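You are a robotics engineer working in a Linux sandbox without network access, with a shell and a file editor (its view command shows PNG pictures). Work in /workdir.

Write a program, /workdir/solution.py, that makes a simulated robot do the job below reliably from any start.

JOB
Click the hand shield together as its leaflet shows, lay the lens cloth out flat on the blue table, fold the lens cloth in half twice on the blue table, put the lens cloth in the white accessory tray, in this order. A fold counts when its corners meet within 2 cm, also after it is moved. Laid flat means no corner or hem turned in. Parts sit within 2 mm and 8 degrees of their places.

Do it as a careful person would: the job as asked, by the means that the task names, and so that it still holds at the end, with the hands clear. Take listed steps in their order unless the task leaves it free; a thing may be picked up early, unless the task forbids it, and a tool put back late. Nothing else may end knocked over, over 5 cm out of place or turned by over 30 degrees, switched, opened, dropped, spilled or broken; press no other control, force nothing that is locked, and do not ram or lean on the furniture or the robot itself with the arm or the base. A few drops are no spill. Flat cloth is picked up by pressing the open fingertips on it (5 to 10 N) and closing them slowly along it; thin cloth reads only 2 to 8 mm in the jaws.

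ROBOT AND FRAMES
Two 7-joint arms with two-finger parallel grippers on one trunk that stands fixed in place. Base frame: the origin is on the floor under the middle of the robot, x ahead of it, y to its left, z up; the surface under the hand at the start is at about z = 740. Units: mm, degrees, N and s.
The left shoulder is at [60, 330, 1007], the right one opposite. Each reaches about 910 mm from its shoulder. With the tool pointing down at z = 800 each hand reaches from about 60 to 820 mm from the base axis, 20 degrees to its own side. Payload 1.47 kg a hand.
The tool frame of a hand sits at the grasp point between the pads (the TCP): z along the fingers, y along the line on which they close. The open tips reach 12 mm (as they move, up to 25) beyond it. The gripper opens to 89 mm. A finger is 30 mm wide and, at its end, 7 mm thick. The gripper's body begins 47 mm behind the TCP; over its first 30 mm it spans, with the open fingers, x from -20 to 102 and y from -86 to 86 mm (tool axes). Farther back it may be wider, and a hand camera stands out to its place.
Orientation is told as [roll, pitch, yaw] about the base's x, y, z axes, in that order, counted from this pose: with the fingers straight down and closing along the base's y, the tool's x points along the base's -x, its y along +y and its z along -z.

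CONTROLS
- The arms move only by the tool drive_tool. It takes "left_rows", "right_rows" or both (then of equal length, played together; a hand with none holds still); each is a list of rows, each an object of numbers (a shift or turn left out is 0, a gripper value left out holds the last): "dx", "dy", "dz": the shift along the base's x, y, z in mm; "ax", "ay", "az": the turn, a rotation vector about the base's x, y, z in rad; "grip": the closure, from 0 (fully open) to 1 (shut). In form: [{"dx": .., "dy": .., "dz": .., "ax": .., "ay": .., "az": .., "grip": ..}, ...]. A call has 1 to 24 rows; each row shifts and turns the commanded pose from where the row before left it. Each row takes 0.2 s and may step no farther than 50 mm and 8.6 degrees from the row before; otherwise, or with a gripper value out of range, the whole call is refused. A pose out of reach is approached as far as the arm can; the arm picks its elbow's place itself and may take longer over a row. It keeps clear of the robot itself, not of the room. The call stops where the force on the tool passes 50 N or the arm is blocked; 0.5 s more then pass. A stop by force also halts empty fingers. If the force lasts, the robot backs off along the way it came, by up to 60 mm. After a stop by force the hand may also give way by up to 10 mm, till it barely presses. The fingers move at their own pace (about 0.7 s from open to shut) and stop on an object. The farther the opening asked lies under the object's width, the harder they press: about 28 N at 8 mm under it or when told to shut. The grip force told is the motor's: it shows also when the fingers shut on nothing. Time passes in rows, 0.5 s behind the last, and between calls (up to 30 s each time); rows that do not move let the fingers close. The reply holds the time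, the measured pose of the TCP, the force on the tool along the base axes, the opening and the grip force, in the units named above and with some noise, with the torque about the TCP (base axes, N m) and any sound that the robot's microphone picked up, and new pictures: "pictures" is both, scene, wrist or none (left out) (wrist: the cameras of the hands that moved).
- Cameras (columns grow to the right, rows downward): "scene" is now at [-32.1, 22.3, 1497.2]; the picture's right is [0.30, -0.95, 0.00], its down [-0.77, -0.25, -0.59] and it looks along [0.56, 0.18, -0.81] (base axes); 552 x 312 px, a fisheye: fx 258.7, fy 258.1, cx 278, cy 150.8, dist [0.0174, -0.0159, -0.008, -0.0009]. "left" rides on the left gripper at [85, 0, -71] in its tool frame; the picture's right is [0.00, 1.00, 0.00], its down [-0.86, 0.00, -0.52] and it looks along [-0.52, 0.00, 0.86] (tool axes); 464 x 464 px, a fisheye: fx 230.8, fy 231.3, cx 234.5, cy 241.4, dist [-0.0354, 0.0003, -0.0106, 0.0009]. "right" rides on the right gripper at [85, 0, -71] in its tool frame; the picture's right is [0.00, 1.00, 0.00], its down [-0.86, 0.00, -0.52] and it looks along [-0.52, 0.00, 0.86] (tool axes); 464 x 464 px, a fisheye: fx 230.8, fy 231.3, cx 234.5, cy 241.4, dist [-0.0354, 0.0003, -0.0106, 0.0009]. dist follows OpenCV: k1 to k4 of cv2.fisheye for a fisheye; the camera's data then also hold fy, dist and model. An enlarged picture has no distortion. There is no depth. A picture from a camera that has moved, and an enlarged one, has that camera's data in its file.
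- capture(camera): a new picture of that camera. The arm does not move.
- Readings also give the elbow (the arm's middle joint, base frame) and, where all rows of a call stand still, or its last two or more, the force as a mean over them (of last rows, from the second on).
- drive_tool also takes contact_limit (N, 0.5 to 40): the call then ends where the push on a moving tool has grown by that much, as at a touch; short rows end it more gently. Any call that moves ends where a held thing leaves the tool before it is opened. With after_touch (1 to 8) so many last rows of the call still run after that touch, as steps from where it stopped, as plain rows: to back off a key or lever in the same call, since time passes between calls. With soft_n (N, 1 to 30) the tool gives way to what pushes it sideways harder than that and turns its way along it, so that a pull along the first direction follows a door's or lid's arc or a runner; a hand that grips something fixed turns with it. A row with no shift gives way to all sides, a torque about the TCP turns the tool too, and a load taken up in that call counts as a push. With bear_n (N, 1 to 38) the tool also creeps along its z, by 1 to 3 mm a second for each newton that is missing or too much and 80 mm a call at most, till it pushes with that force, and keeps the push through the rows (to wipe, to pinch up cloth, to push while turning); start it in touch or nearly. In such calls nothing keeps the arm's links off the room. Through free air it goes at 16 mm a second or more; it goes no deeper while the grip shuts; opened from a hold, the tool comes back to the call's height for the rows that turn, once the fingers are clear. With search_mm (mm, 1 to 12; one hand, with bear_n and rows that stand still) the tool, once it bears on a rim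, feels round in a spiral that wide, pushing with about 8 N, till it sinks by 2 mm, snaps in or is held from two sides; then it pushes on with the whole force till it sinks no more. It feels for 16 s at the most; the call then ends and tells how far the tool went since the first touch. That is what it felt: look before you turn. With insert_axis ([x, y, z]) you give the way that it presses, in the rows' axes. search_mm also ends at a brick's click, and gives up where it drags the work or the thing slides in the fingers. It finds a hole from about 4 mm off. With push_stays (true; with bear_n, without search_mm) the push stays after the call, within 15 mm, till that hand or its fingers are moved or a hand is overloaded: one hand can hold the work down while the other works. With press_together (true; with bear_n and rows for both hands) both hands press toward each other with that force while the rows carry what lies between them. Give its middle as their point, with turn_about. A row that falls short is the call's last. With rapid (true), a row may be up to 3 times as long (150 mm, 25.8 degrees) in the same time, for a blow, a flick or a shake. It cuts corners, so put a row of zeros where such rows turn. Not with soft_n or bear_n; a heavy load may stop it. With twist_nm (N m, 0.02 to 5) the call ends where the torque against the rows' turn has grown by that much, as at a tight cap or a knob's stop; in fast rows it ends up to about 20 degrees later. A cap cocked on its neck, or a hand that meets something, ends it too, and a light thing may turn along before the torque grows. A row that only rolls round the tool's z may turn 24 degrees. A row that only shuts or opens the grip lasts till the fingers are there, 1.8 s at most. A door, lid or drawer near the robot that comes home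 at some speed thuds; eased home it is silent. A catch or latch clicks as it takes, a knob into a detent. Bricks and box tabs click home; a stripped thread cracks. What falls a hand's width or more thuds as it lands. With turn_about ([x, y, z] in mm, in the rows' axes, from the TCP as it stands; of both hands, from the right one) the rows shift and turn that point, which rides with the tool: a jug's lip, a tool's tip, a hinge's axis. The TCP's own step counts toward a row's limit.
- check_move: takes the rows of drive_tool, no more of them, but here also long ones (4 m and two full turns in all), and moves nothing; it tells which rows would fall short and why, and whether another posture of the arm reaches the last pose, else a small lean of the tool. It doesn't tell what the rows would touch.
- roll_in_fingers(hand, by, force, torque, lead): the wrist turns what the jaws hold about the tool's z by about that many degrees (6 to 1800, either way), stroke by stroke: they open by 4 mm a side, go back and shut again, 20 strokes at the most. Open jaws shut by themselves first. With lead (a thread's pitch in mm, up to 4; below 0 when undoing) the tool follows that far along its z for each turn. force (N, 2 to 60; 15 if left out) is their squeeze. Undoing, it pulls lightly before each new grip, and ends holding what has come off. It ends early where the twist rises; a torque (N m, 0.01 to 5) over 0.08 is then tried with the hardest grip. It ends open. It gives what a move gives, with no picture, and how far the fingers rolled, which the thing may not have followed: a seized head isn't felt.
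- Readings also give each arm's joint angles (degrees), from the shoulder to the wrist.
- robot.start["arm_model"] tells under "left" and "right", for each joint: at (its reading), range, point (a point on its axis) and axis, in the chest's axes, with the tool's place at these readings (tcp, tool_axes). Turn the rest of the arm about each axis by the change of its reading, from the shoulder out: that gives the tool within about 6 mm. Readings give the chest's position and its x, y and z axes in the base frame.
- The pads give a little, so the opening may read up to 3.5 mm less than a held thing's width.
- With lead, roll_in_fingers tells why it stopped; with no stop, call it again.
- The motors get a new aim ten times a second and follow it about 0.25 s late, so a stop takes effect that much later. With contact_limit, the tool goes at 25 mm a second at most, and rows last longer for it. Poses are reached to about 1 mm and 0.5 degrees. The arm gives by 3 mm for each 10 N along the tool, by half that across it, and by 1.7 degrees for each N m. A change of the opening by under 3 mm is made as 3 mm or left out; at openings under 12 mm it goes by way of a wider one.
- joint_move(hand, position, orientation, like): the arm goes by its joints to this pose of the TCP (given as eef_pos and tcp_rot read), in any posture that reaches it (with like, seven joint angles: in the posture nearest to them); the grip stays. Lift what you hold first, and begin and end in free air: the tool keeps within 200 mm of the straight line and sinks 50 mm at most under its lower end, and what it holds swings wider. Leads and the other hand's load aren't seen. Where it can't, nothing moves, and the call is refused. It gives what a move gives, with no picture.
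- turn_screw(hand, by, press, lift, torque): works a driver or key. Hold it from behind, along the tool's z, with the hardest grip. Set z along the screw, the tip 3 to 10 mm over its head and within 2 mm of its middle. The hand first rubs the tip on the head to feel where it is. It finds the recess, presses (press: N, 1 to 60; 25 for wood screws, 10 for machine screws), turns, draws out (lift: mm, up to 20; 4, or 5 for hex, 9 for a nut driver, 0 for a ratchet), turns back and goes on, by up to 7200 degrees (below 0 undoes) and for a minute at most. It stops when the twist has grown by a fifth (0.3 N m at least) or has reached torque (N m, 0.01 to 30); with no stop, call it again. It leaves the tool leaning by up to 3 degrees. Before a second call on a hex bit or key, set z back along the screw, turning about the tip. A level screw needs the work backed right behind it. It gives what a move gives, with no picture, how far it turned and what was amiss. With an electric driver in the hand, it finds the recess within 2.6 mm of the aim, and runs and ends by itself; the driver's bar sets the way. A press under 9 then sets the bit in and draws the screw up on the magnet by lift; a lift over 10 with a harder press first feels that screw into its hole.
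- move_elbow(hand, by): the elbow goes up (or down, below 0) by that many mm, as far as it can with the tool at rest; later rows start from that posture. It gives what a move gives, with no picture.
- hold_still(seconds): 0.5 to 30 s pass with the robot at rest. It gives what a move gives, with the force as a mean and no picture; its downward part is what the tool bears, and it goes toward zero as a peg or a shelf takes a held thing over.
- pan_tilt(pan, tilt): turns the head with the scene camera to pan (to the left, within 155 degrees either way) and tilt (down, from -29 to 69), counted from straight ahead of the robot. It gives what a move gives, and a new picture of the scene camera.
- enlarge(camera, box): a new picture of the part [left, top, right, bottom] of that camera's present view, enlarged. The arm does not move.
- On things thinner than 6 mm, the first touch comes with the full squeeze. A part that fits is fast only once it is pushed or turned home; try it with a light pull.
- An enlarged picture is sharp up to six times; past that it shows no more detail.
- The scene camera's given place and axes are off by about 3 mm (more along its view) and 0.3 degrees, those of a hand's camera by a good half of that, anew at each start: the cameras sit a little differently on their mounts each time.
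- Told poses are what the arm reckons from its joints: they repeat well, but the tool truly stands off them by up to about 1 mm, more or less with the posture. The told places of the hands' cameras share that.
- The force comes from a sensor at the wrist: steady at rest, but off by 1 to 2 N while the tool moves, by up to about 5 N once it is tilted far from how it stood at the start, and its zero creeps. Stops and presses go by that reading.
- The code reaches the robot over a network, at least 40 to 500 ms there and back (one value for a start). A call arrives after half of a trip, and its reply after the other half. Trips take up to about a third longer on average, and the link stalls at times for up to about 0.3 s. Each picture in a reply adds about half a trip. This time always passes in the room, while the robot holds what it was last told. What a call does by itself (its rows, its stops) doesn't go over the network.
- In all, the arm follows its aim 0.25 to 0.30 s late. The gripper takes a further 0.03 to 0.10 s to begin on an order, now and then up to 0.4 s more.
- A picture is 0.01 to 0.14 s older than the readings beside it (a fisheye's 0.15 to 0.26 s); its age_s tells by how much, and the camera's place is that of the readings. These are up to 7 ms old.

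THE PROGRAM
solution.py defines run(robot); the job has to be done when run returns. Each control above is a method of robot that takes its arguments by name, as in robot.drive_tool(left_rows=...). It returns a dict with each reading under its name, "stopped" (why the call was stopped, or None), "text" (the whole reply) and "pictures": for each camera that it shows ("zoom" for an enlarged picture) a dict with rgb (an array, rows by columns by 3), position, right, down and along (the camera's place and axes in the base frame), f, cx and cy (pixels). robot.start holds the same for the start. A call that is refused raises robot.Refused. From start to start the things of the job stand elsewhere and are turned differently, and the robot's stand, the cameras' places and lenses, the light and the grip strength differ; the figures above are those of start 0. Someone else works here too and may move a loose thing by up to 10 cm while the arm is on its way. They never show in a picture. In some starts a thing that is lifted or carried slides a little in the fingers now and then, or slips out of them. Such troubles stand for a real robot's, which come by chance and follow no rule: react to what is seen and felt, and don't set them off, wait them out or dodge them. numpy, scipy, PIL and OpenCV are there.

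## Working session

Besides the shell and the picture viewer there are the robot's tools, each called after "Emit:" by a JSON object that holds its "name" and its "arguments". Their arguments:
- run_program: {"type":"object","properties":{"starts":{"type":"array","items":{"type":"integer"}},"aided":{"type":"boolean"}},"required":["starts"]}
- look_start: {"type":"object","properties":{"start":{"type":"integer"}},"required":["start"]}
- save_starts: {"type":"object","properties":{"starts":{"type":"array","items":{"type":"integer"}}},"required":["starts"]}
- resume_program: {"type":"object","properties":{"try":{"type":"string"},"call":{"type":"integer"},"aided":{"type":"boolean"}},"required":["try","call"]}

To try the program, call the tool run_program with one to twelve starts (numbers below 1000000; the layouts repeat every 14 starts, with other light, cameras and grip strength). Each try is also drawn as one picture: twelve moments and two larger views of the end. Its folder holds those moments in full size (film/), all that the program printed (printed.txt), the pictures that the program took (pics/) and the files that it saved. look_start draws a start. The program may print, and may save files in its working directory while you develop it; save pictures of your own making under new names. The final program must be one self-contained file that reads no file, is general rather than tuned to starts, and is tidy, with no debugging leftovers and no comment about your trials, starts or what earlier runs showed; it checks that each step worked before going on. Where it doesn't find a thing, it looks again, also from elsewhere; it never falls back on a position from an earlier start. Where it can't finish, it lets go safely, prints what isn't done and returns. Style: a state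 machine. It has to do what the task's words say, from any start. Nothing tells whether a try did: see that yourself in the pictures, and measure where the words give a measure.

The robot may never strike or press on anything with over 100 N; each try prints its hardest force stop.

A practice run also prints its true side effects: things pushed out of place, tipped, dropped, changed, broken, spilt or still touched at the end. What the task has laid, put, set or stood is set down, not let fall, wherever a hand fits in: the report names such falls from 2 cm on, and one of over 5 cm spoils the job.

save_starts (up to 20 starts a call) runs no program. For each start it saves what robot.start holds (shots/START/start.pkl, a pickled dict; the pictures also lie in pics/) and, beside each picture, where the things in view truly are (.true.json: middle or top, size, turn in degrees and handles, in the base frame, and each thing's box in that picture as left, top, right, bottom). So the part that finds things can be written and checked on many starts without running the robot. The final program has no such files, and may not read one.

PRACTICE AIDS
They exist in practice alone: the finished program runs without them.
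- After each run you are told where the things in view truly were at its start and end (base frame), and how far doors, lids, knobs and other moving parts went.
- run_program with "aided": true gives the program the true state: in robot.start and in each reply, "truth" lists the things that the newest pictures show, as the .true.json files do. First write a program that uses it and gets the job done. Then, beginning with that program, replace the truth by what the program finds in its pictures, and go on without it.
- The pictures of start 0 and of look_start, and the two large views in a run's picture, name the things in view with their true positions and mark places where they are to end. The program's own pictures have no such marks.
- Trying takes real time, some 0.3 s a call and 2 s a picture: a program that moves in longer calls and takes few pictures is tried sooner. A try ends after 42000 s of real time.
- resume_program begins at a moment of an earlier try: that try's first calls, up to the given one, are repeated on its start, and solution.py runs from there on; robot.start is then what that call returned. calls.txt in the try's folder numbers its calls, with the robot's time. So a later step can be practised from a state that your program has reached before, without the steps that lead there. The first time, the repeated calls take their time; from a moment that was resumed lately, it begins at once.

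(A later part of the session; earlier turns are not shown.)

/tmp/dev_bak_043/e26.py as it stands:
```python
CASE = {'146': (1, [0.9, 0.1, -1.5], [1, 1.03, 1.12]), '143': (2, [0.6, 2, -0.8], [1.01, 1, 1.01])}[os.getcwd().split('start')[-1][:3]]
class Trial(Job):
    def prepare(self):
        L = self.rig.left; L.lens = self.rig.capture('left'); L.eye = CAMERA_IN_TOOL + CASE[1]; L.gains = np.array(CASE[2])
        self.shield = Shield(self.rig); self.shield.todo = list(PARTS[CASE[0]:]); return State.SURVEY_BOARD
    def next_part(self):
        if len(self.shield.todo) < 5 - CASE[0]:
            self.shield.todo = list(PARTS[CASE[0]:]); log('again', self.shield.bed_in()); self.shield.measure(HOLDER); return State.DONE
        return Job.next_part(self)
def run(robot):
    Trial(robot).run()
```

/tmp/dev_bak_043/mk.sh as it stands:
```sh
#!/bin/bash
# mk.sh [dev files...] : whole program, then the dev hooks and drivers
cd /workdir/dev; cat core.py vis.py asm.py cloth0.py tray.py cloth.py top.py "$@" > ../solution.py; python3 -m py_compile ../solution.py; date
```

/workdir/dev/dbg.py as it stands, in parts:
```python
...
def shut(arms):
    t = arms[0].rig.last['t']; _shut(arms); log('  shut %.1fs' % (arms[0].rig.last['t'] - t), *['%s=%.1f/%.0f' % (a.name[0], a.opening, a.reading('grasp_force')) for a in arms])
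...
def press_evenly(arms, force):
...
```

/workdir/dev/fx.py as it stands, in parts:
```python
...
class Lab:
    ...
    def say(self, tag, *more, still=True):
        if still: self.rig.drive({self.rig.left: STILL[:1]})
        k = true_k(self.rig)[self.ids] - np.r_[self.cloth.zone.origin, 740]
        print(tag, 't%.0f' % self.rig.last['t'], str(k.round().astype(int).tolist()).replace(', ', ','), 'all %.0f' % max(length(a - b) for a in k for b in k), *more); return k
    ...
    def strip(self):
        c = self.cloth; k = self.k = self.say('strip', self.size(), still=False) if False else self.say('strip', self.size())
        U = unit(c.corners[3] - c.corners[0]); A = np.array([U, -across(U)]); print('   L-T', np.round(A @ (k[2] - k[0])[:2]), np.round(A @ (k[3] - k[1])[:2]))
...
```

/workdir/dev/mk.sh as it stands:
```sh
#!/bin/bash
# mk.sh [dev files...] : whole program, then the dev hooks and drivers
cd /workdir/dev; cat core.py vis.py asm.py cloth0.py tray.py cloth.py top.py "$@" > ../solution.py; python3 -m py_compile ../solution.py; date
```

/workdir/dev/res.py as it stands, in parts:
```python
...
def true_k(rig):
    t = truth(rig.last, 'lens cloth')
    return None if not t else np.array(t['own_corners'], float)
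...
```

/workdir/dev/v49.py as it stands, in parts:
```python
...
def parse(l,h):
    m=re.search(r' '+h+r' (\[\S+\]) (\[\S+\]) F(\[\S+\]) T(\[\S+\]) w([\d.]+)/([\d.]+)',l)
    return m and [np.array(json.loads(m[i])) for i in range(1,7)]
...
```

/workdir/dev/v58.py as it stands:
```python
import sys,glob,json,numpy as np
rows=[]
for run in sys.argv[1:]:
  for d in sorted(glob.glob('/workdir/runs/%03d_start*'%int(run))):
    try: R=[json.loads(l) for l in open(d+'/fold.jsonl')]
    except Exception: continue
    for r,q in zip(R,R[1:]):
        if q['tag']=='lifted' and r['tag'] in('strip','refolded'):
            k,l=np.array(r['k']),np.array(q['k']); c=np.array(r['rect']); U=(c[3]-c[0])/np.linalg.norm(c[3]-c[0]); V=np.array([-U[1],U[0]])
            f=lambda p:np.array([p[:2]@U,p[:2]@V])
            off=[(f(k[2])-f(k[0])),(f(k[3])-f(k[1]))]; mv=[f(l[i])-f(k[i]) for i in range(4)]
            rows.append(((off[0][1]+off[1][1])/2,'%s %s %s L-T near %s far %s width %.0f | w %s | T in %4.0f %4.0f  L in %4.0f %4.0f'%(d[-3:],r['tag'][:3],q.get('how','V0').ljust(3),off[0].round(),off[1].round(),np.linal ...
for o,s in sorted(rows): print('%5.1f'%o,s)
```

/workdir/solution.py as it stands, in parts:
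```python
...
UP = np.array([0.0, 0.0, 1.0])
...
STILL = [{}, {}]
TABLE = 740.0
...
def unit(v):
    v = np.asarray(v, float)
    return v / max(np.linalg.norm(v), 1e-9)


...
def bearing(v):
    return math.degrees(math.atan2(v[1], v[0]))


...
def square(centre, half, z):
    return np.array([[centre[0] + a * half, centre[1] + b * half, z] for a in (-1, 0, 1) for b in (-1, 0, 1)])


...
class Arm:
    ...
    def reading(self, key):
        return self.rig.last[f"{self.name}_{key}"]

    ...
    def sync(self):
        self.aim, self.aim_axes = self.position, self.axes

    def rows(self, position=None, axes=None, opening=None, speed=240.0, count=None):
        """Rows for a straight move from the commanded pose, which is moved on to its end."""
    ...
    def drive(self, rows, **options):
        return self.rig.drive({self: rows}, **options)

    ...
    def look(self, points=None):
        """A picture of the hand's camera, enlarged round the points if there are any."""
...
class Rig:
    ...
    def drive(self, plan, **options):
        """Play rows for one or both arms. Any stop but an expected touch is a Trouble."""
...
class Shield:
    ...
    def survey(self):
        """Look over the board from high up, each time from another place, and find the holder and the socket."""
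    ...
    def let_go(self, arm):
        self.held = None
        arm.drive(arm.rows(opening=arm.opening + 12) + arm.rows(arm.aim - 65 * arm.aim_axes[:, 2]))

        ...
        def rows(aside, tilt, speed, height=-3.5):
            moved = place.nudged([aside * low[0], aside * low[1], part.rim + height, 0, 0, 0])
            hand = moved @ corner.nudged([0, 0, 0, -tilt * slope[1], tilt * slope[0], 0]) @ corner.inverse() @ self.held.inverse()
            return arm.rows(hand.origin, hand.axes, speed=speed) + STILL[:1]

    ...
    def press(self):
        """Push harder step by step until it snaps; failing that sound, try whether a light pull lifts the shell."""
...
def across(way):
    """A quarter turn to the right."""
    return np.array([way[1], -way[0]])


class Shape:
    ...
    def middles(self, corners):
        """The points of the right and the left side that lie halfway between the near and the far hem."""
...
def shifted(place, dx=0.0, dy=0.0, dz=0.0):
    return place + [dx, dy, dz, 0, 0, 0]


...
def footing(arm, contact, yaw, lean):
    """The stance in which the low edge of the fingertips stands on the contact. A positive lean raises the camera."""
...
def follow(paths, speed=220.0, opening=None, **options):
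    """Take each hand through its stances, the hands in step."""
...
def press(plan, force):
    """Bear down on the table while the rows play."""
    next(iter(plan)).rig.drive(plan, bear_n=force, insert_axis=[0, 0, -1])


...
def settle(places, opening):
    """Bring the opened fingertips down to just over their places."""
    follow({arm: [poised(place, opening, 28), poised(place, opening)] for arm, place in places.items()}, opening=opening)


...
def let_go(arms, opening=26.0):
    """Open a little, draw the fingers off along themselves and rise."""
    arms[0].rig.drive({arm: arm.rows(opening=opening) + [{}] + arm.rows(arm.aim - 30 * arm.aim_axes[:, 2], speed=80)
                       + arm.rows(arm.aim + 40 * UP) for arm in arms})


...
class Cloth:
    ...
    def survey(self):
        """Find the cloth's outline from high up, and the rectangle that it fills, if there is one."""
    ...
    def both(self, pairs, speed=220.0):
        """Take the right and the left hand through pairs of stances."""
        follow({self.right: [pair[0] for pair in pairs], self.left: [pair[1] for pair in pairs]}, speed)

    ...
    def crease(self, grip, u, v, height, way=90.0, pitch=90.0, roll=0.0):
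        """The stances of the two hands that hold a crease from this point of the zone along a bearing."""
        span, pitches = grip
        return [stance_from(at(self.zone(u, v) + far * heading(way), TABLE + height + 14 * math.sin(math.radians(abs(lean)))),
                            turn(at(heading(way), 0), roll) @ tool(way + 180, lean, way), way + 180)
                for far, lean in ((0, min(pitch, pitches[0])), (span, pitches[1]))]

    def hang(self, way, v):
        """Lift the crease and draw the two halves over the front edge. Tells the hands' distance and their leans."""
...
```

```bash
cd /workdir/dev; cat fx.py; cat e27.py; cat res.py
```

```text
# fold experiments on resumed runs
class Lab:
    def __init__(self, robot, folder, ids=None):
        self.job = resumed(robot, folder); self.rig, self.cloth = self.job.rig, self.job.cloth; self.ids = ids
        if ids is None:
            self.rig.drive({self.rig.left: STILL[:1]}); k = true_k(self.rig); c = k[:, :2].mean(0)
            self.ids = [int(np.argmax((k[:, :2] - c) @ heading(a))) for a in (-135, 135, -45, 45)]
    def say(self, tag, *more, still=True):
        if still: self.rig.drive({self.rig.left: STILL[:1]})
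        k = true_k(self.rig)[self.ids] - np.r_[self.cloth.zone.origin, 740]
        print(tag, 't%.0f' % self.rig.last['t'], str(k.round().astype(int).tolist()).replace(', ', ','), 'all %.0f' % max(length(a - b) for a in k for b in k), *more); return k
    def size(self):
        c = self.cloth; return '' if c.corners is None else '%s %s' % (np.round(measures(c.corners)), np.round(c.shape.misfit(c.corners)))
    def fold1(self):
        c = self.cloth; c.survey(); c.fold_once(); c.survey(); self.strip()
    def strip(self):
        c = self.cloth; k = self.k = self.say('strip', self.size(), still=False) if False else self.say('strip', self.size())
        U = unit(c.corners[3] - c.corners[0]); A = np.array([U, -across(U)]); print('   L-T', np.round(A @ (k[2] - k[0])[:2]), np.round(A @ (k[3] - k[1])[:2]))
    def fold2(self, oL=40, lean=-12, inset=5, force=8, du=0, oR=40, even=True, again=(), lay=True, always=False, push=0, push_force=5):
        cloth, rig = self.cloth, self.rig; R, L = rig.right, rig.left
        a, b = cloth.shape.middles(cloth.corners)
        line, way = unit(b - a), bearing(b - a); a, b = a + du * across(line), b + du * across(line)
        pr, over = footing(R, a + max(14, cloth.zone(0, 60)[1] - a[1]) * line, way + 180, 47), footing(L, b, way + 180, 3)
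        follow({R: 2 * [shifted(pr, dz=110)], L: [shifted(over, dz=130), shifted(over, dz=30)]}, opening=40)
        L.drive(STILL[:1])
        hem = hem_near(L.look(square(b, 30, TABLE)), b, line)
        if push:
            settle({L: footing(L, hem - 18 * line, way + 180, -12)}, 40); press({L: 3 * [{}]}, push_force)
            press({L: L.rows(L.aim - at(push * line, 0), speed=30) + [{}]}, push_force)
            follow({L: [shifted(stance_of(L), dz=15), shifted(over, dz=30)]}); self.strip()
            hem = hem_near(L.look(square(b, 30, TABLE)), hem, line)
        pl = footing(L, hem - inset * line, way + 180, lean)
        if (oR, oL) != (40, 40): rig.drive({R: R.rows(opening=oR), L: L.rows(opening=oL)})
        follow({R: [poised(pr, oR, 28), poised(pr, oR)], L: [poised(pl, oL, 28), poised(pl, oL)]})
        press_evenly([R, L], force) if even else press({R: 3 * [{}], L: 3 * [{}]}, force)
        with suppress(Slip):
            if oL > 50: press({R: STILL, L: [{'grip': grip_for(36)}, {}]}, force); L.move(L.aim + (4.5 if oL > 60 else 2.2) * UP)
            shut([R, L]); rig.drive({arm: arm.rows(arm.aim + 12 * UP, count=2) for arm in (R, L)})
        R.sync(); L.sync(); k = self.say('pinched', R.opening, L.opening); U = across(line); m = (k - self.k)[:, :2] @ U
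        print('   T in %.0f %.0f  L in %.0f %.0f' % (m[0], -m[1], m[2], -m[3]))
        for n, o in enumerate(again):
            if L.opening > 2.75 and not (always and n == 0): break
            with suppress(Slip):
                follow({R: [shifted(stance_of(R), dz=-8 if n == 0 else 0)], L: [poised(pl, o, 5)]})
                L.drive(L.rows(opening=o)); press_evenly([L], force); shut([L]); L.move(L.aim + 12 * UP)
            L.sync(); m = (self.say('again', R.opening, L.opening) - self.k)[:, :2] @ U
            print('   T in %.0f %.0f  L in %.0f %.0f' % (m[0], -m[1], m[2], -m[3]))
        grip = cloth.hang(way, 55)
        cloth.both([cloth.crease(grip, 130, 55, 26), cloth.crease(grip, 178, 55, 11)], 110); self.say('laid')
        if not lay: return
        let_go(rig.arms); cloth.clear_right(); cloth.survey(); self.say('packet', self.size())
    def corner(self, in_tray=False):
        c = self.cloth.open_corner(in_tray); self.say('corner', 'scatter %.1f curl %.1f' % (c.scatter, c.curl), 'top', np.round(c.top - self.cloth.zone.origin), 'lower', [np.round(p - self.cloth.zone.origin).tolist() for p in c.lower]); return c
def tall(lab, oL=80, last=9, rise=3.5, inset=8, du=0, lean=-12, oR=40, shots=True, finish=True, final=0):
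    cloth, rig = lab.cloth, lab.rig; R, L = rig.right, rig.left
    a, b = cloth.shape.middles(cloth.corners); line, way = unit(b - a), bearing(b - a); U = across(line); k0 = lab.k; a, b = a + du * U, b + du * U
    pr, over = footing(R, a + max(14, cloth.zone(0, 60)[1] - a[1]) * line, way + 180, 47), footing(L, b, way + 180, 3)
    follow({R: 2 * [shifted(pr, dz=110)], L: [shifted(over, dz=130), shifted(over, dz=30)]}, opening=40); L.drive(STILL[:1])
    hem = hem_near(L.look(square(b, 30, TABLE)), b, line); pl = footing(L, hem - inset * line, way + 180, lean)
    def shot(tag):
        if shots: L.look(np.r_[square(hem, 36, TABLE), square(hem, 20, TABLE + 35)])
        k = true_k(rig)[lab.ids] - np.r_[cloth.zone.origin, 740]; m = (k - k0)[:, :2] @ U
        print(tag, 'w %.1f/%.0f %.1f/%.0f' % (R.opening, R.reading('grasp_force'), L.opening, L.reading('grasp_force')), 'T in %.0f %.0f  L in %.0f %.0f' % (m[0], -m[1], m[2], -m[3]), 'F', L.force, 'z %.1f t%.1f' % (L.position[2] - TABLE, rig.last['t']))
    rig.drive({R: R.rows(opening=oR), L: L.rows(opening=oL)})
    follow({R: [poised(pr, oR, 28), poised(pr, oR)], L: [poised(pl, oL, 28), poised(pl, oL)]}); press_evenly([R, L], 8); shot('down')
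    level = L.aim[2] + (poised(pl, 36)[2] - poised(pl, oL)[2])
    with suppress(Slip):
        press({R: STILL, L: [{'grip': grip_for(36)}, {}]}, 8); shot(36); L.move(at(L.aim, max(L.aim[2], level - 2)))
        rig.drive({R: [{'grip': 1.0}, {}], L: [{'grip': grip_for(last)}, {}]}); shot(last)
        L.move(L.aim + rise * UP); L.drive([{'grip': grip_for(final)}, {}]); shot('shut')
        rig.drive({arm: arm.rows(arm.aim + 25 * UP, count=2) + STILL[:1] for arm in (R, L)}); shot('up')
    R.sync(); L.sync(); grip = cloth.hang(way, 55)
    cloth.both([cloth.crease(grip, 130, 55, 26), cloth.crease(grip, 178, 55, 11)], 110); lab.say('laid', R.opening, L.opening)
    if finish: let_go(rig.arms); lab.say('packet')
def run(robot):
    lab = Lab(robot, '044_start148', [1, 0, 2, 3]); lab.cloth.survey(); lab.strip(); tall(lab)
# helpers for resumed runs
import json, re
def true_k(rig):
    t = truth(rig.last, 'lens cloth')
    return None if not t else np.array(t['own_corners'], float)
def resumed(robot, folder):
    global LOG_PARTS
    LOG_PARTS = False
    job = Job(robot); rig = job.rig; text = open('/workdir/runs/%s/log.txt' % folder).read()
    nums = lambda s: [float(x) for x in re.findall(r'-?[\d.]+', s)]
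    for arm in rig.arms:
        v = nums(re.search('calib %s (.*)' % arm.name, text)[1]); arm.eye, arm.gains = CAMERA_IN_TOOL + v[:3], np.array(v[3:])
        arm.lens = rig.capture(arm.name)
    zone = Zone.__new__(Zone); zone.origin = SEEN['o'] = np.array(nums(re.search('zone (.*)', text)[1])); log('zone', zone.origin)
    job.tray = Tray(rig, zone); job.tray.pose = job.tray.aside; job.cloth = Cloth(rig, zone, job.tray)
    return job
```

```bash
cd /workdir/runs; ls -d 04[5-9]* 05*; for r in 051 052 053 054 055; do echo "--- $r"; grep -v '^t[0-9]' ${r}_start148/printed.txt | cut -c1-200 | tail -16; done; tail -25 055_start148/calls.txt | cut -c1-150
```

```text
045_start148
046_start148
047_start148
048_start148
049_start148
050_start148
051_start148
052_start148
053_start148
054_start148
055_start148
--- 051
strip t252 [[6,178,1],[297,196,18],[1,175,1],[294,206,1]] all 297 [300. 148.   6.] [10.  3.  3.]
   L-T [-5. -2.] [-2. 10.]
strip t263 [[9,178,1],[297,194,18],[4,174,1],[293,204,1]] all 294 [300. 148.   6.] [10.  3.  3.]
   L-T [-5. -3.] [-3. 10.]
pinched t276 [[30,183,1],[279,197,15],[25,180,1],[281,203,1]] all 257 2.2 3.3
   T in 21 18  L in 21 12
laid t286 [[61,182,2],[58,174,1],[54,177,2],[54,173,1]] all 11
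packet t298 [[60,181,3],[58,174,1],[53,177,2],[53,173,1]] all 11 [151. 150.  -3.] [11.  2.  4.]
corner t303 [[60,181,3],[58,174,1],[53,177,2],[53,173,1]] all 11 scatter 8.3 curl 0.0 top [ 61. 181.] lower [[54.0, 177.0]]
--- 052
strip t248 [[9,173,2],[303,192,15],[-9,173,1],[282,220,1]] all 313 [306. 150.   8.] [12.  7. 10.]
   L-T [-18.   3.] [-17.  31.]
pinched t262 [[26,173,2],[282,190,16],[9,170,1],[255,222,1]] all 274 1.9 2.2
   T in 17 21  L in 17 26
laid t272 [[66,165,4],[45,144,1],[36,152,1],[63,176,6]] all 37
packet t284 [[64,171,4],[43,150,1],[34,160,1],[63,181,5]] all 37 [157. 163.   0.] [18.  8.  4.]
corner t288 [[64,171,4],[43,150,1],[34,160,1],[63,181,5]] all 37 scatter 36.6 curl 0.0 top [ 66. 170.] lower [[65.0, 180.0], [34.0, 160.0]]
--- 053
strip t252 [[6,178,1],[297,196,18],[1,175,1],[294,206,1]] all 297 [300. 148.   6.] [10.  3.  3.]
   L-T [-5. -2.] [-2. 10.]
(10, 8, -12) w 3.7 1.9 T in 23 20  L in 20 17 t 8.0
   undone t272 [[16,189,1],[286,210,16],[11,186,1],[287,215,1]] all 278
(10, 16, -12) w 4.8 2.2 T in 23 10  L in 15 7 t 8.0
   undone t288 [[28,203,1],[281,214,16],[22,199,1],[285,217,1]] all 264
(10, 4, -12) w 10.4 10.0 T in 17 6  L in 15 5 t 3.5
   undone t301 [[24,200,1],[293,208,16],[19,196,1],[299,209,1]] all 280
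(10, 8, -30) w 11.5 11.1 T in 18 12  L in 16 12 t 3.5
   undone t314 [[23,200,1],[295,207,16],[19,197,1],[301,207,1]] all 282
(14, 8, -2) w 10.4 10.0 T in 21 17  L in 18 16 t 3.6
   undone t327 [[27,205,1],[289,211,17],[24,205,1],[296,211,1]] all 272
(10, 25, -12) w 11.1 10.7 T in 19 14  L in 19 14 t 3.5
   undone t339 [[45,217,1],[275,219,18],[42,217,1],[282,220,1]] all 240
(10, 8, -12) w 10.7 10.7 T in 17 11  L in 16 11 t 3.4
   undone t352 [[40,215,1],[281,215,19],[37,214,1],[286,218,1]] all 249
--- 054
strip t252 [[6,178,1],[297,196,18],[1,175,1],[294,206,1]] all 297 [300. 148.   6.] [10.  3.  3.]
   L-T [-5. -2.] [-2. 10.]
down w 40.3/1 40.7/2 T in 1 -0  L in 1 -0 F [-3.1 -0.8  8.8] t259.7
26 w 25.5/1 26.3/2 T in 9 4  L in 8 4 F [-0.1  0.1  8.1] t261.3
14 w 13.7/1 14.1/1 T in 16 9  L in 15 10 F [ 0.2 -0.4  9.3] t262.8
shut w 4.4/6 5.2/5 T in 20 13  L in 19 14 F [ 0.5 -0.4  8.5] t268.8
up w 4.1/6 1.9/28 T in 17 16  L in 17 15 F [-0.4 -0.9 -0.3] t270.1
up w 1.9/28 1.9/28 T in 20 25  L in 20 18 F [-0.7 -0.5 -0.2] t272.0
up w 1.9/28 1.9/27 T in 36 44  L in 36 35 F [-0.5 -0.9 -0.6] t273.3
--- 055
strip t252 [[6,178,1],[297,196,18],[1,175,1],[294,206,1]] all 297 [300. 148.   6.] [10.  3.  3.]
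   L-T [-5. -2.] [-2. 10.]
down w 40.0/1 81.0/4 T in 1 -0  L in 2 -0 F [-1.8 -1.3  7.7] z 19.3 t263.7
36 w 40.0/0 35.1/1 T in 29 19  L in 28 23 F [-0.8  0.2  7.1] z 28.6 t266.1
9 w 1.9/28 9.2/4 T in 43 31  L in 42 32 F [-1.6 -0.7  9.4] z 29.1 t268.6
shut w 1.9/27 3.7/21 T in 49 34  L in 43 31 F [-1.1 -0.8  3.5] z 28.9 t270.8
up w 1.5/28 3.7/20 T in 52 42  L in 46 39 F [-0.8 -1.2 -0.6] z 51.6 t272.3
laid t281 [[85,196,1],[76,181,1],[75,194,1],[72,177,1]] all 23 1.5 3.7
packet t284 [[83,196,1],[76,181,1],[74,194,1],[72,177,1]] all 22
152 256.2 s drive_tool
153 257.0 s drive_tool
154 257.0 s enlarge
155 258.3 s drive_tool
156 259.7 s drive_tool
157 260.9 s drive_tool
158 262.3 s drive_tool
159 263.7 s drive_tool
160 263.8 s enlarge
161 266.1 s drive_tool
162 266.2 s enlarge
163 267.0 s drive_tool
164 268.6 s drive_tool
165 268.7 s enlarge
166 269.6 s drive_tool
167 270.8 s drive_tool
168 270.9 s enlarge
169 272.3 s drive_tool
170 272.4 s enlarge
171 275.7 s drive_tool
172 277.7 s drive_tool
173 280.2 s drive_tool
174 281.0 s drive_tool
175 283.6 s drive_tool
176 284.4 s drive_tool
```

```bash
cd /workdir/dev; cat dbg.py; cat e25.py; cat e26.py
```

```text
# ---- development only
import os, pickle
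def log(*a):
    with open('log.txt', 'a') as f: print(*a, file=f)
def keep(name, obj):
    pickle.dump(obj, open(name + '.pkl', 'wb'))
def truth(o, name):
    for t in o.get('truth') or []:
        if t['name'] == name: return t
_note = Rig.note
def _n(self, r):
    _note(self, r)
    s = 't%.1f' % r.get('t', -1)
    for a in self.arms:
        k = np.r_[a.position * 8, a.opening, a.axes.ravel() * 50, a.force]
        if np.abs(getattr(a, '_k', 1e9) - k).max() > 1.5:
            a._k = k
            s += f" {a.name[0]} {a.reading('eef_pos')} {a.reading('tcp_rot')} F{a.reading('wrist_force')} T{a.reading('torque')} w{a.opening}/{a.reading('grasp_force')} J{[int(j) for j in a.reading('joint angles')]}".replace(', ', ',')
    known = ('t:', 'left_', 'right_', 'chest', 'head', 'pictures', 'left joints', 'right joints', 'stops so')
    extra = [l for l in r.get('text', '').split('\n') if not l.startswith(known)]
    log(s, str(r.get('stopped') or '')[:70], ' | '.join(l[:200] for l in extra if l != r.get('stopped')))
    return r
Rig.note = _n
SEEN = {'n': 0, 'truth': None}
def _cap(self, camera):
    r = self.robot.capture(camera=camera); SEEN['truth'] = r.get('truth'); return r['pictures'][camera]
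def _enl(self, camera, box):
    r = self.robot.enlarge(camera=camera, box=box); SEEN['truth'] = r.get('truth'); return r['pictures']['zoom']
Rig.capture, Rig.enlarge = _cap, _enl
_look = Arm.look
def _l(self, points=None):
    import inspect
    pic = _look(self, points); SEEN['n'] += 1
    names = [f.function for f in inspect.stack()[1:3]]; tag = '%03d_%s' % (SEEN['n'], names[1] if names[0] in ('look_down', 'see', 'look_over') else names[0])
    keep('p_' + tag, (pic, self.position, self.axes, self.opening, SEEN['truth']))
    log('  pic', tag, *[f"{t['name'].split()[1]}{t['centre']}y{t['yaw']}t{t['tilt']}".replace('.0', '').replace(', ', ',') for t in SEEN['truth'] or [] if any(k in t['name'] for k in ('glass', 'shield'))] if LOG_PARTS else [cloth_line(SEEN['truth'])])
    return pic
Arm.look = _l
LOG_PARTS = True
_fit = Model.fit
def _f(self, pic, pose, free=(0, 1, 5), reaches=(8, 4, 2, 1.5), front=np.inf):
    import inspect
    p, s = _fit(self, pic, pose, free, reaches, front)
    if inspect.stack()[1].function != 'locate':
        d = pose.inverse() @ p; log('    fit', self.name, np.round(p.origin, 1), 'yaw %.1f' % p.yaw, 'moved', np.round(d.origin, 2), np.round(np.degrees(rotvec(d.axes)), 1), 'share %.2f' % s)
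    return p, s
Model.fit = _f
_loc = Model.locate
def _lc(self, pic, *guess):
    p, s = _loc(self, pic, *guess); log('    locate', self.name, np.round(p(self.size * UP / 2), 1), 'yaw %.1f tilt %.1f share %.2f' % (p.yaw, p.tilt, s)); return p, s
Model.locate = _lc
def cloth_line(T):
    t = next((t for t in T or [] if t['name'] == 'lens cloth'), None)
    if not t: return ''
    k = np.array(t['own_corners']); k = (k - np.r_[SEEN.get('o', (0, 0)), 740]).round().astype(int)
    D = lambda i, j: length(k[i] - k[j])
    return 'cloth %s top %d open %.2f pairs %d %d | %d %d all %d' % (str(k.tolist()).replace(', ', ','), t['top_z'] - 740, t['lies_open'], D(0, 1), D(2, 3), D(1, 2), D(3, 0), max(D(i, j) for i in range(4) for j in range(i)))
def ct(rig, tag):
    log('  ct', tag, cloth_line(rig.last.get('truth')))
def peek(rig, tag, xy, h=150):
    pic = SEEN.get('scene') or rig.capture('scene'); SEEN['scene'] = pic
    rig.enlarge('scene', box_round(pic, np.r_[square(xy, 180, TABLE), square(xy, 160, TABLE + h)])); log('  peek', tag, cloth_line(SEEN['truth']))
import traceback
def _wrap_method(cls, name, after=None):
    f = getattr(cls, name)
    def g(self, *a, **k):
        r = f(self, *a, **k); after(self, r, *a, **k); return r
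    setattr(cls, name, g)
def _shape_line(self, r):
    s = '  shape t%.0f area %.2f' % (self.rig.last['t'], self.shape.area / SIDE ** 2)
    if self.corners is not None:
        s += ' rect %s size %s misfit %s' % (str(np.round(self.corners - self.zone.origin).astype(int).tolist()).replace(', ', ','), np.round(measures(self.corners)), np.round(self.shape.misfit(self.corners)))
    log(s)
_wrap_method(Cloth, 'survey', _shape_line)
_wrap_method(Cloth, 'stretch', lambda s, r: log('  stretch', round(s.span), round(r)))
for _m in ('trail', 'comb', 'hang', 'stow'):
    _wrap_method(Cloth, _m, (lambda m: lambda s, r, *a, **k: ct(s.rig, m))(_m))
def _zone(self, r, *a):
    SEEN['o'] = self.origin; log('zone', self.origin)
_wrap_method(Zone, '__init__', _zone)
_pinch, _hem, _rub, _shut = pinch, hem_near, rub, shut
def pinch(places, opening):
    r = _pinch(places, opening); log('  pinch', opening, *['%s%s=%.1f/%.0f' % (a.name[0], np.round(p[:2] - SEEN.get('o', 0)).astype(int), a.opening, a.reading('grasp_force')) for a, p in places.items()]); return r
def shut(arms):
    t = arms[0].rig.last['t']; _shut(arms); log('  shut %.1fs' % (arms[0].rig.last['t'] - t), *['%s=%.1f/%.0f' % (a.name[0], a.opening, a.reading('grasp_force')) for a in arms])
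def hem_near(pic, p, w):
    r = _hem(pic, p, w); log('  hem moved %.1f' % ((r - p) @ w)); return r
def rub(arm, place, opening, shift, spin=0.0, force=3.0):
    log('  rub', np.round(place[:2] - SEEN['o']), np.round(shift), round(spin), force); return _rub(arm, place, opening, shift, spin, force)
_press, _evenly = press, press_evenly
def press_evenly(arms, force):
    global press
    air = {a: (a.force, a.torque) for a in arms}; hist = {a: [] for a in arms}
    def spy(plan, force):
        _press(plan, force)
        for a in arms:
            F, side = a.force - air[a][0], unit(at(a.axes[:, 1], 0))
            hist[a].append('%.0f/%.0fN' % (((TABLE - a.position[2]) * (F @ side) - (a.torque - air[a][1]) @ np.cross(UP, side)) / max(F[2], 4), F[2]))
    press = spy
    try: _evenly(arms, force)
    finally: press = _press
    log('  even', *[a.name[0] + ' ' + ' '.join(h) for a, h in hist.items()])
def _state(name):
    f = getattr(Job, name)
    def g(self):
        global LOG_PARTS
        LOG_PARTS = name.upper() in SHIELD_STATES
        log('==', name.upper(), 't%.0f' % self.rig.last['t'])
        try: return f(self)
        except (Trouble, self.rig.robot.Refused) as e:
            log('!!', str(e)[:150]); raise
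        except Exception as e:
            log('!! CRASH', traceback.format_exc()); raise Trouble('crash')
    setattr(Job, name, g)
for _s in State:
    if _s is not State.DONE: _state(_s.name.lower())
def corner_shot(cloth, k, off):
    L, c = cloth.left, cloth.corners[k]; axes = tool(270)
    L.travel(at(c + off, TABLE + 150) - axes @ CAMERA_IN_TOOL, axes); L.look(square(c - 0.25 * np.array(off), 38, TABLE))
_cal = calibrate
def calibrate(arm):
    _cal(arm); log('calib', arm.name, np.round(arm.eye - CAMERA_IN_TOOL, 1), np.round(arm.gains, 2))
CAP = 930
import json, random
def true_k(rig):
    t = truth(rig.last, 'lens cloth')
    return None if not t else np.array(t['own_corners'], float)
def note_k(job, tag, **more):
    rig = job.rig; rig.drive({rig.left: STILL[:1]}); k = true_k(rig)
    if k is None: return
    k = k[job.ids] - np.r_[job.cloth.zone.origin, 740]; c = job.cloth.corners
    rec = dict(tag=tag, t=rig.last['t'], pic=SEEN['n'], k=k.tolist(), rect=None if c is None else (c - job.cloth.zone.origin).tolist(),
               misfit=None if c is None else [float(m) for m in job.cloth.shape.misfit(c)], **more)
    with open('fold.jsonl', 'a') as f: print(json.dumps(rec), file=f)
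    log('  K', tag, k.round().astype(int).tolist(), 'all %.0f' % max(length(a - b) for a in k for b in k), more)
class Trial(Job):
    def fold_once(self):
        rig, cloth = self.rig, self.cloth
        rig.drive({rig.left: STILL[:1]}); k = true_k(rig); c = k[:, :2].mean(0)
        self.ids = [int(np.argmax((k[:, :2] - c) @ heading(a))) for a in (-135, 135, -45, 45)]  # top near, top far, low near, low far
        note_k(self, 'flat')
        try: return Job.fold_once(self)
        finally: note_k(self, 'strip', ok=bool(cloth.halved))
    def fold_again(self):
        rig, cloth = self.rig, self.cloth
        def hang(way, v):
            cloth.both([cloth.lifted(25)], 80); rig.drive({rig.left: STILL})
            rig.left.look(square(tip_of(rig.left)[:2] + [0, 5], 60, TABLE + 15)); note_k(self, 'lifted', w=[a.opening for a in (rig.right, rig.left)], g=[a.reading('grasp_force') for a in (rig.right, rig.left)])
            cloth.both([cloth.lifted(-15)], 80)
            del cloth.hang
            r = cloth.hang(way, v); note_k(self, 'hung', w=[a.opening for a in (rig.right, rig.left)]); return r
        cloth.hang = hang
        try: r = Job.fold_again(self)
        finally:
            cloth.__dict__.pop('hang', None); note_k(self, 'packet', ok=bool(cloth.quartered))
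        corner_shot(cloth, 1, (-50, 50)); corner_shot(cloth, 3, (10, 70))
        return r
    def stow_cloth(self):
        cloth = self.cloth; how = random.Random(os.getcwd() + str(self.rig.last['t'])).choice([(27, 46), (19, 32)])
        cloth.stow = lambda: Cloth.stow(cloth, *how)
        try: Job.stow_cloth(self)
        finally: note_k(self, 'stowed', how=how, ok=self.cloth_steps == 4)
        corner_shot(cloth, 3, (20, 20))
        return State.JUDGE_CLOTH if self.rig.last['t'] < CAP - 260 else State.RETURN_TRAY
    def spread_cloth(self):
        if self.rig.last['t'] > CAP - 170: return State.RETURN_TRAY
        return Job.spread_cloth(self)
def run(robot):
    global PATIENCE
    PATIENCE = CAP
    Trial(robot).run()
CAP = 1000
import json, random
def true_k(rig):
    t = truth(rig.last, 'lens cloth')
    return None if not t else np.array(t['own_corners'], float)
def note_k(job, tag, **more):
    rig = job.rig; rig.drive({rig.left: STILL[:1]}); k = true_k(rig)
    if k is None: log('  K', tag, 'unseen'); return
    t = truth(rig.last, 'lens cloth')
    k = k[job.ids] - np.r_[job.cloth.zone.origin, 740]; c = job.cloth.corners
    rec = dict(tag=tag, t=rig.last['t'], pic=SEEN['n'], k=k.tolist(), rect=None if c is None else (c - job.cloth.zone.origin).tolist(), top=t['top_z'] - 740,
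               misfit=None if c is None else [float(m) for m in job.cloth.shape.misfit(c)], **more)
    with open('fold.jsonl', 'a') as f: print(json.dumps(rec), file=f)
    log('  K', tag, k.round().astype(int).tolist(), 'all %.0f' % max(length(a - b) for a in k for b in k), more)
    return k
WAYS = dict(V0=(40, 40, -12, 5), V29=(40, 40, -22, 1), V30=(40, 74, -12, 5), V62=(50, 62, -12, 5))
def catch(cloth, how):
    R, L, rig = cloth.right, cloth.left, cloth.rig
    oR, oL, lean, inset = WAYS[how]
    a, b = cloth.shape.middles(cloth.corners)
    line, way = unit(b - a), bearing(b - a)
    pr, over = footing(R, a + max(14, cloth.zone(0, 60)[1] - a[1]) * line, way + 180, 47), footing(L, b, way + 180, 3)
    follow({R: 2 * [shifted(pr, dz=110)], L: [shifted(over, dz=130), shifted(over, dz=30)]}, opening=40)
    L.drive(STILL[:1])
    hem = hem_near(L.look(square(b, 30, TABLE)), b, line)
    pl = footing(L, hem - inset * line, way + 180, lean)
    if (oR, oL) != (40, 40): rig.drive({R: R.rows(opening=oR), L: L.rows(opening=oL)})
    follow({R: [poised(pr, oR, 28), poised(pr, oR)], L: [poised(pl, oL, 28), poised(pl, oL)]})
    press_evenly([R, L], 8)
    with suppress(Slip):
        if how == 'V30':
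            press({R: STILL, L: [{'grip': grip_for(36)}, {}]}, 8); L.move(L.aim + 4.5 * UP)
        if how == 'V62': press({arm: [{'grip': 1.0}, {}] for arm in (R, L)}, 8)
        else: shut([R, L])
        rig.drive({arm: arm.rows(arm.aim + 12 * UP, count=2) for arm in (R, L)})
    R.sync(); L.sync()
    return way, dict(a=a.tolist(), hem=hem.tolist(), pl=pl.tolist(), pr=pr.tolist())
class Trial(Job):
    def next_part(self): return State.MAKE_ROOM
    def survey_board(self):
        self.shield.survey(); return State.MAKE_ROOM
    def fold_once(self):
        rig, cloth = self.rig, self.cloth
        rig.drive({rig.left: STILL[:1]}); k = true_k(rig); c = k[:, :2].mean(0)
        self.ids = [int(np.argmax((k[:, :2] - c) @ heading(a))) for a in (-135, 135, -45, 45)]  # top near, top far, low near, low far
        note_k(self, 'flat')
        try: return Job.fold_once(self)
        finally: note_k(self, 'strip', ok=bool(cloth.halved))
    def fold_again(self):
        log('== FOLD_AGAIN t%.0f' % self.rig.last['t'])
        try: return self.trials()
        except Trouble as e:
            log('!!', e); raise
        except Exception:
            log('!! CRASH', traceback.format_exc()); raise Trouble('crash')
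    def trials(self):
        rig, cloth = self.rig, self.cloth; R, L = rig.right, rig.left
        if not hasattr(self, 'n'): self.n = int(os.getcwd().split('start')[-1]) if 'start' in os.getcwd() else 0; self.done = 0
        while True:
            how = list(WAYS)[self.n % 4]; self.n += 1
            way, more = catch(cloth, how)
            w = [R.opening, L.opening]; good = False
            with suppress(Slip):
                cloth.both([cloth.lifted(45)], 80); rig.drive({L: STILL})
            L.look(square(tip_of(L)[:2] + [0, 5], 70, TABLE + 25))
            k = note_k(self, 'lifted', how=how, w=w, w2=[R.opening, L.opening], g=[a.reading('grasp_force') for a in (R, L)], tip=tip_of(L).tolist(), **more)
            good = k is not None and min(R.opening, L.opening) > 1 and max(length(k[0] - k[2]), length(k[1] - k[3])) < 17
            late = rig.last['t'] > CAP - 260
            if good and (late or self.done >= 3) or rig.last['t'] > CAP - 170: break
            self.done += 1
            with suppress(Slip): cloth.both([cloth.lifted(-50)], 80)
            let_go(rig.arms, 50); cloth.clear_right(); cloth.survey(); note_k(self, 'dropped')
            if cloth.corners is None: cloth.corners = cloth.shape.rectangle()
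            log('== REFOLD t%.0f' % rig.last['t'])
            cloth.refold(); cloth.survey(); note_k(self, 'refolded', ok=bool(cloth.halved))
            if not cloth.halved:
                if not cloth.fills((280, 310), (135, 165), 25): raise Trouble('no strip after refold')
        grip = cloth.hang(way, 55); note_k(self, 'hung', w=[a.opening for a in (R, L)])
        cloth.both([cloth.crease(grip, 130, 55, 26), cloth.crease(grip, 178, 55, 11)], 110)
        let_go(rig.arms); cloth.clear_right(); cloth.survey(); note_k(self, 'packet', ok=bool(cloth.quartered)); self.done = 0
        if not cloth.quartered: raise Trouble('no packet')
        self.tidy(False)
        return State.STOW_CLOTH
    def tidy(self, in_tray):
        cloth = self.cloth; force = random.Random(os.getcwd()).choice([1.5, 3.0])
        for n in range(3):
            c = cloth.open_corner(in_tray)
            note_k(self, 'corner', tray=in_tray, scatter=round(c.scatter, 1), curl=round(c.curl, 1), short=c.shortfall.round(1).tolist())
            if n == 2 or c.scatter < (12 if n or in_tray else 6): break
            cloth.smooth(c, in_tray, force); note_k(self, 'smoothed', force=force)
        if n and not in_tray: cloth.survey()
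    def stow_cloth(self):
        try: Job.stow_cloth(self)
        finally: note_k(self, 'stowed', ok=self.cloth_steps == 4)
        self.tidy(True)
        return State.JUDGE_CLOTH if self.rig.last['t'] < CAP - 330 else State.RETURN_TRAY
    def spread_cloth(self):
        if self.rig.last['t'] > CAP - 220: return State.RETURN_TRAY
        return Job.spread_cloth(self)
def run(robot):
    global PATIENCE
    PATIENCE = CAP - 100
    Trial(robot).run()
```

```bash
cd /workdir/runs; for r in 04[4-9]_start148 05*_start148; do echo $r $(stat -c '%w' $r | cut -c12-19) $(stat -c '%y' $r/printed.txt | cut -c12-19) $(head -1 $r/calls.txt | cut -c1-100) $(grep -m1 '^t[0-9]' $r/log.txt | cut -c1-8); done; sed -n 140,153p 055_start148/calls.txt; cd ..; python3 dev/v58.py 2>&1 | tail -20 | cut -c1-200
```

```text
044_start148 18:34:57 20:10:41 1 0.1 s capture t6.6 l [
045_start148 20:40:52 21:03:35 1 0.1 s capture t209.3 l
046_start148 21:06:12 21:08:55 1 0.1 s capture t209.3 l
047_start148 21:11:49 21:17:26 1 0.1 s capture t209.3 l
048_start148 21:24:20 21:32:55 1 0.1 s capture t209.3 l
049_start148 21:35:38 21:44:36 1 0.1 s capture t251.3 l
050_start148 21:47:42 21:55:02 1 0.1 s capture t251.3 l
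051_start148 21:58:27 22:03:40 1 0.1 s capture t251.3 l
052_start148 22:20:27 22:27:33 1 0.1 s capture t209.3 l
053_start148 22:29:05 22:39:35 1 0.1 s capture t251.3 l
054_start148 22:43:23 22:46:08 1 0.1 s capture t251.3 l
055_start148 22:50:48 22:54:54 1 0.1 s capture t251.3 l
140 238.8 s drive_tool
141 241.7 s drive_tool
142 243.4 s drive_tool
143 245.7 s drive_tool
144 248.8 s drive_tool
145 248.9 s capture
146 249.8 s drive_tool
147 249.9 s capture
148 250.1 s capture
149 251.3 s drive_tool
150 251.4 s capture
151 252.3 s drive_tool
152 256.2 s drive_tool
153 257.0 s drive_tool
```

```bash
cd /workdir/dev; grep -n "def drive" -A32 core.py | head -90; grep -n "def rows" -A22 core.py; grep -n "def grip_for" -A4 core.py; grep -n "^STILL" core.py; grep -n "def move" -A6 core.py; grep -n "def sync" -A6 core.py
```

```text
315:    def drive(self, rows, **options):
316-        return self.rig.drive({self: rows}, **options)
317-
318-    def move(self, position=None, axes=None, opening=None, speed=240.0, **options):
319-        return self.drive(self.rows(position, axes, opening, speed), **options)
320-
321-    def home_in(self, goal):
322-        """Correct the command until the readings show the goal, along the tool's x."""
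323-        for _ in range(3):
324-            way = goal.axes[:, 0]
325-            miss = (goal.origin - self.position) @ way
326-            if abs(miss) < 0.6:
327-                return
328-            self.drive(self.rows(self.aim + 0.7 * miss * way) + STILL)
329-
330-    def feel(self, position, limit=4.0):
331-        """Move slowly; tells whether the tool touched something on the way."""
332-        return bool(self.move(position, speed=25, contact_limit=limit)["stopped"])
333-
334-    def travel(self, position, axes, opening=None):
335-        """Go through free air to a pose, by the joints where a straight move would wind up the wrist."""
336-        position = np.asarray(position, float)
337-        goal = self.model.posture(position, axes)
338-        if goal is None:
339-            raise Trouble(f"the {self.name} hand does not reach {np.round(position)}")
340-        if np.abs(goal - self.joints)[[2, 4]].max() > 1.2 or not self.passable(position, axes):
341-            self.move(at(self.aim, max(self.aim[2], 910)))
342-            self.aim, self.aim_axes = at(position, max(position[2], 910)), axes
343-            self.rig.call([self], "joint_move", hand=self.name, position=self.aim.tolist(),
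344-                          orientation=angles_of(axes), like=np.degrees(goal).tolist())
345-            self.sync()
346-        self.drive(self.rows(position, axes, opening) + STILL)
347-
--
392:    def drive(self, plan, **options):
393-        """Play rows for one or both arms. Any stop but an expected touch is a Trouble."""
394-        count = max(len(rows) for rows in plan.values())
395-        plan = {arm: rows + [{}] * (count - len(rows)) for arm, rows in plan.items()}
396-        for first in range(0, count, 24):
397-            part = {f"{arm.name}_rows": rows[first:first + 24] for arm, rows in plan.items()}
398-            reply = self.call(plan, "drive_tool", **part, **options)
399-            if reply["stopped"]:
400-                break
401-        for arm in plan:
402-            if reply["stopped"] or "bear_n" in options or length(arm.aim - arm.position) > 12 + length(arm.force):
403-                arm.sync()
404-        if reply["stopped"] and not ("contact_limit" in options and "changed by" in reply["stopped"]):
405-            raise (Slip if "left the tool" in reply["stopped"] else Trouble)(reply["stopped"])
406-        return reply
407-
408-    def capture(self, camera):
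409-        return self.robot.capture(camera=camera)["pictures"][camera]
410-
411-    def enlarge(self, camera, box):
412-        return self.robot.enlarge(camera=camera, box=box)["pictures"]["zoom"]
413-
414-
303:    def rows(self, position=None, axes=None, opening=None, speed=240.0, count=None):
304-        """Rows for a straight move from the commanded pose, which is moved on to its end."""
305-        position = self.aim if position is None else np.asarray(position, float)
306-        axes = self.aim_axes if axes is None else axes
307-        shift, spin = position - self.aim, rotvec(axes @ self.aim_axes.T)
308-        count = count or max(1, math.ceil(length(shift) / (0.2 * speed)), math.ceil(length(spin) / 0.145))
309-        row = dict(zip(("dx", "dy", "dz", "ax", "ay", "az"), map(float, np.r_[shift, spin] / count)))
310-        if opening is not None:
311-            row["grip"] = grip_for(opening)
312-        self.aim, self.aim_axes = position.copy(), axes
313-        return [dict(row) for _ in range(count)]
314-
315-    def drive(self, rows, **options):
316-        return self.rig.drive({self: rows}, **options)
317-
318-    def move(self, position=None, axes=None, opening=None, speed=240.0, **options):
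319-        return self.drive(self.rows(position, axes, opening, speed), **options)
320-
321-    def home_in(self, goal):
322-        """Correct the command until the readings show the goal, along the tool's x."""
323-        for _ in range(3):
324-            way = goal.axes[:, 0]
325-            miss = (goal.origin - self.position) @ way
77:def grip_for(opening):
78-    return float(np.clip(1 - opening / 88.8, 0, 1))
79-
80-
81-class Pose:
14:STILL = [{}, {}]
318:    def move(self, position=None, axes=None, opening=None, speed=240.0, **options):
319-        return self.drive(self.rows(position, axes, opening, speed), **options)
320-
321-    def home_in(self, goal):
322-        """Correct the command until the readings show the goal, along the tool's x."""
323-        for _ in range(3):
324-            way = goal.axes[:, 0]
300:    def sync(self):
301-        self.aim, self.aim_axes = self.position, self.axes
302-
303-    def rows(self, position=None, axes=None, opening=None, speed=240.0, count=None):
304-        """Rows for a straight move from the commanded pose, which is moved on to its end."""
305-        position = self.aim if position is None else np.asarray(position, float)
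306-        axes = self.aim_axes if axes is None else axes
```

```bash
cd /workdir/dev; cat > e28.py <<'EOF'
def ext(o): return np.interp(o, [0, 28, 51, 63, 75, 88], [24.7, 25.2, 22.9, 20.6, 17.6, 12.6])
def wide(lab, o=80, stops=(36, 9), rise=3.5, inset=8, du=0, lean=-12, force=8, step=7.0, shots=False, even=True, roll=0):
    cloth, rig = lab.cloth, lab.rig; R, L = rig.right, rig.left
    a, b = cloth.shape.middles(cloth.corners); line, way = unit(b - a), bearing(b - a); U = across(line); k0 = lab.k; a, b = a + du * U, b + du * U
    pr, pl = footing(R, a + max(14, cloth.zone(0, 60)[1] - a[1]) * line, way + 180, 47), footing(L, b - inset * line, way + 180, lean)
    follow({R: [shifted(pr, dz=110)], L: [shifted(pl, dz=110)]}, opening=o)
    def shot(tag):
        if shots: L.look(np.r_[square(b, 36, TABLE), square(b, 20, TABLE + 35)])
        k = true_k(rig)[lab.ids] - np.r_[cloth.zone.origin, 740]; m = (k - k0)[:, :2] @ U; n = (k - k0)[:, :2] @ line
        print(tag, 'w %.1f/%.0f %.1f/%.0f' % (R.opening, R.reading('grasp_force'), L.opening, L.reading('grasp_force')), 'T in %.0f %.0f  L in %.0f %.0f' % (m[0], -m[1], m[2], -m[3]), 'v', n.round().astype(int), 'F', R.force, L.force, 't%.1f' % rig.last['t'])
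    settle({R: pr, L: pl}, o)
    press_evenly([R, L], force) if even else press({R: 3 * [{}], L: 3 * [{}]}, force)
    shot('down'); now = o
    with suppress(Slip):
        for stop in stops:
            ws = np.linspace(now, stop, max(1, round((now - stop) / step)) + 1); now = stop
            press({arm: sum((arm.rows(arm.aim - (ext(w) - ext(v)) * arm.aim_axes[:, 2], opening=w) for v, w in zip(ws, ws[1:])), []) + [{}] for arm in (R, L)}, force); shot(stop)
        if rise: rig.drive({arm: arm.rows(arm.aim + rise * UP) for arm in (R, L)})
        shut([R, L]); shot('shut')
        rig.drive({arm: arm.rows(arm.aim + 25 * UP, count=2) + STILL[:1] for arm in (R, L)}); shot('up')
    R.sync(); L.sync(); grip = cloth.hang(way, 55)
    cloth.both([cloth.crease(grip, 130, 55, 26), cloth.crease(grip, 178, 55, 11, roll=roll)], 110); lab.say('laid', R.opening, L.opening)
    let_go(rig.arms); lab.say('packet', still=False)
def run(robot):
    n = int(os.getcwd().split('/')[-1][:3])
    lab = Lab(robot, '044_start148', [1, 0, 2, 3]); lab.cloth.survey(); lab.strip(); how = {56: dict(o=72), 57: dict(o=80), 58: dict(o=88)}[n]; print(how); wide(lab, **how)
EOF
./mk.sh dbg.py res.py fx.py e28.py; python3 -c "import ast;ast.parse(open('/workdir/solution.py').read())"
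```

```text
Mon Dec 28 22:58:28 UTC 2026
```

Emit:
{"name": "resume_program", "arguments": {"try": "048_start148", "call": 146, "aided": true}}

```text
start 148: the program ran to its end; ended at 282 s after 20 calls; force stops 0; side effects: hs tray was pushed out of place; picture: runs/056_start148/film.png
truly, at the start (base frame, mm): clear cover glass middle [690.0, -138.0, 759.0], turned -90.0 degrees; dark green filter glass middle [610.0, -138.0, 759.0], turned -90.0 degrees; clear cover glass middle [530.0, -138.0, 759.0], turned -90.0 degrees; yellow glass retainer middle [448.0, -138.0, 756.0], turned -90.0 degrees; black shield grip middle [434.0, 55.0, 771.0], turned 0.0 degrees; lens cloth middle [574.0, 271.0, 760.0], its own corners [[549.0, 383.0, 741.0], [624.0, 298.0, 742.0], [525.0, 169.0, 755.0], [575.0, 186.0, 791.0]], 21% lying open; blue table top [720.0, 340.0, 740.0], turned -90.0 degrees; white accessory tray top [552.0, 615.0, 744.0], turned -71.0 degrees; short kitting board middle [570.0, -20.0, 749.0], turned -90.0 degrees; hand shield middle [604.0, 58.0, 766.0], turned -90.0 degrees
truly, at the end (base frame, mm): clear cover glass middle [690.0, -138.0, 759.0], turned -90.0 degrees; dark green filter glass middle [610.0, -138.0, 759.0], turned -90.0 degrees; clear cover glass middle [530.0, -138.0, 759.0], turned -90.0 degrees; yellow glass retainer middle [448.0, -138.0, 756.0], turned -90.0 degrees; black shield grip middle [434.0, 55.0, 771.0], turned 0.0 degrees; lens cloth middle [513.0, 279.0, 743.0], its own corners [[453.0, 355.0, 741.0], [449.0, 353.0, 742.0], [441.0, 349.0, 741.0], [447.0, 350.0, 741.0]], 27% lying open; blue table top [720.0, 340.0, 740.0], turned -90.0 degrees; white accessory tray top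 [501.0, 685.0, 744.0], turned -90.0 degrees; hand shield middle [604.0, 58.0, 766.0], turned -90.0 degrees; short kitting board middle [570.0, -20.0, 749.0], turned -90.0 degrees; shield leaflet middle [873.0, 232.0, 873.0], turned -88.0 degrees; white accessory tray middle [501.0, 685.0, 755.0], turned -90.0 degrees
strip t252 [[6,178,1],[297,196,18],[1,175,1],[294,206,1]] all 297 [300. 148.   6.] [10.  3.  3.]
   L-T [-5. -2.] [-2. 10.]
{'o': 72}
down w 72.9/2 72.9/2 T in 1 -0  L in 1 -0 v [0 1 0 0] F [-0.3 -1.8  8.8] [-1.  -0.8  7.3] t261.2
36 w 35.9/1 36.3/1 T in 19 15  L in 19 18 v [1 6 0 5] F [2.  0.1 8.2] [-0.6 -0.3  7.2] t263.6
9 w 9.2/1 9.6/4 T in 33 28  L in 32 30 v [0 6 0 5] F [2.3 0.6 7.7] [-3.2 -1.1  9.6] t266.0
shut w 3.0/28 4.8/18 T in 36 28  L in 33 29 v [2 8 0 3] F [ 0.3 -0.2  4.7] [-1.4 -1.5  6.7] t268.5
up w 3.0/28 3.3/28 T in 47 37  L in 39 36 v [5 8 2 4] F [ 0.6  0.7 -0.5] [-0.9 -0.6 -0.4] t269.7
laid t280 [[77,181,2],[81,183,1],[69,177,1],[75,179,1]] all 13 3.0 3.3
packet t282 [[77,181,2],[81,183,1],[69,177,1],[75,178,1]] all 13
```

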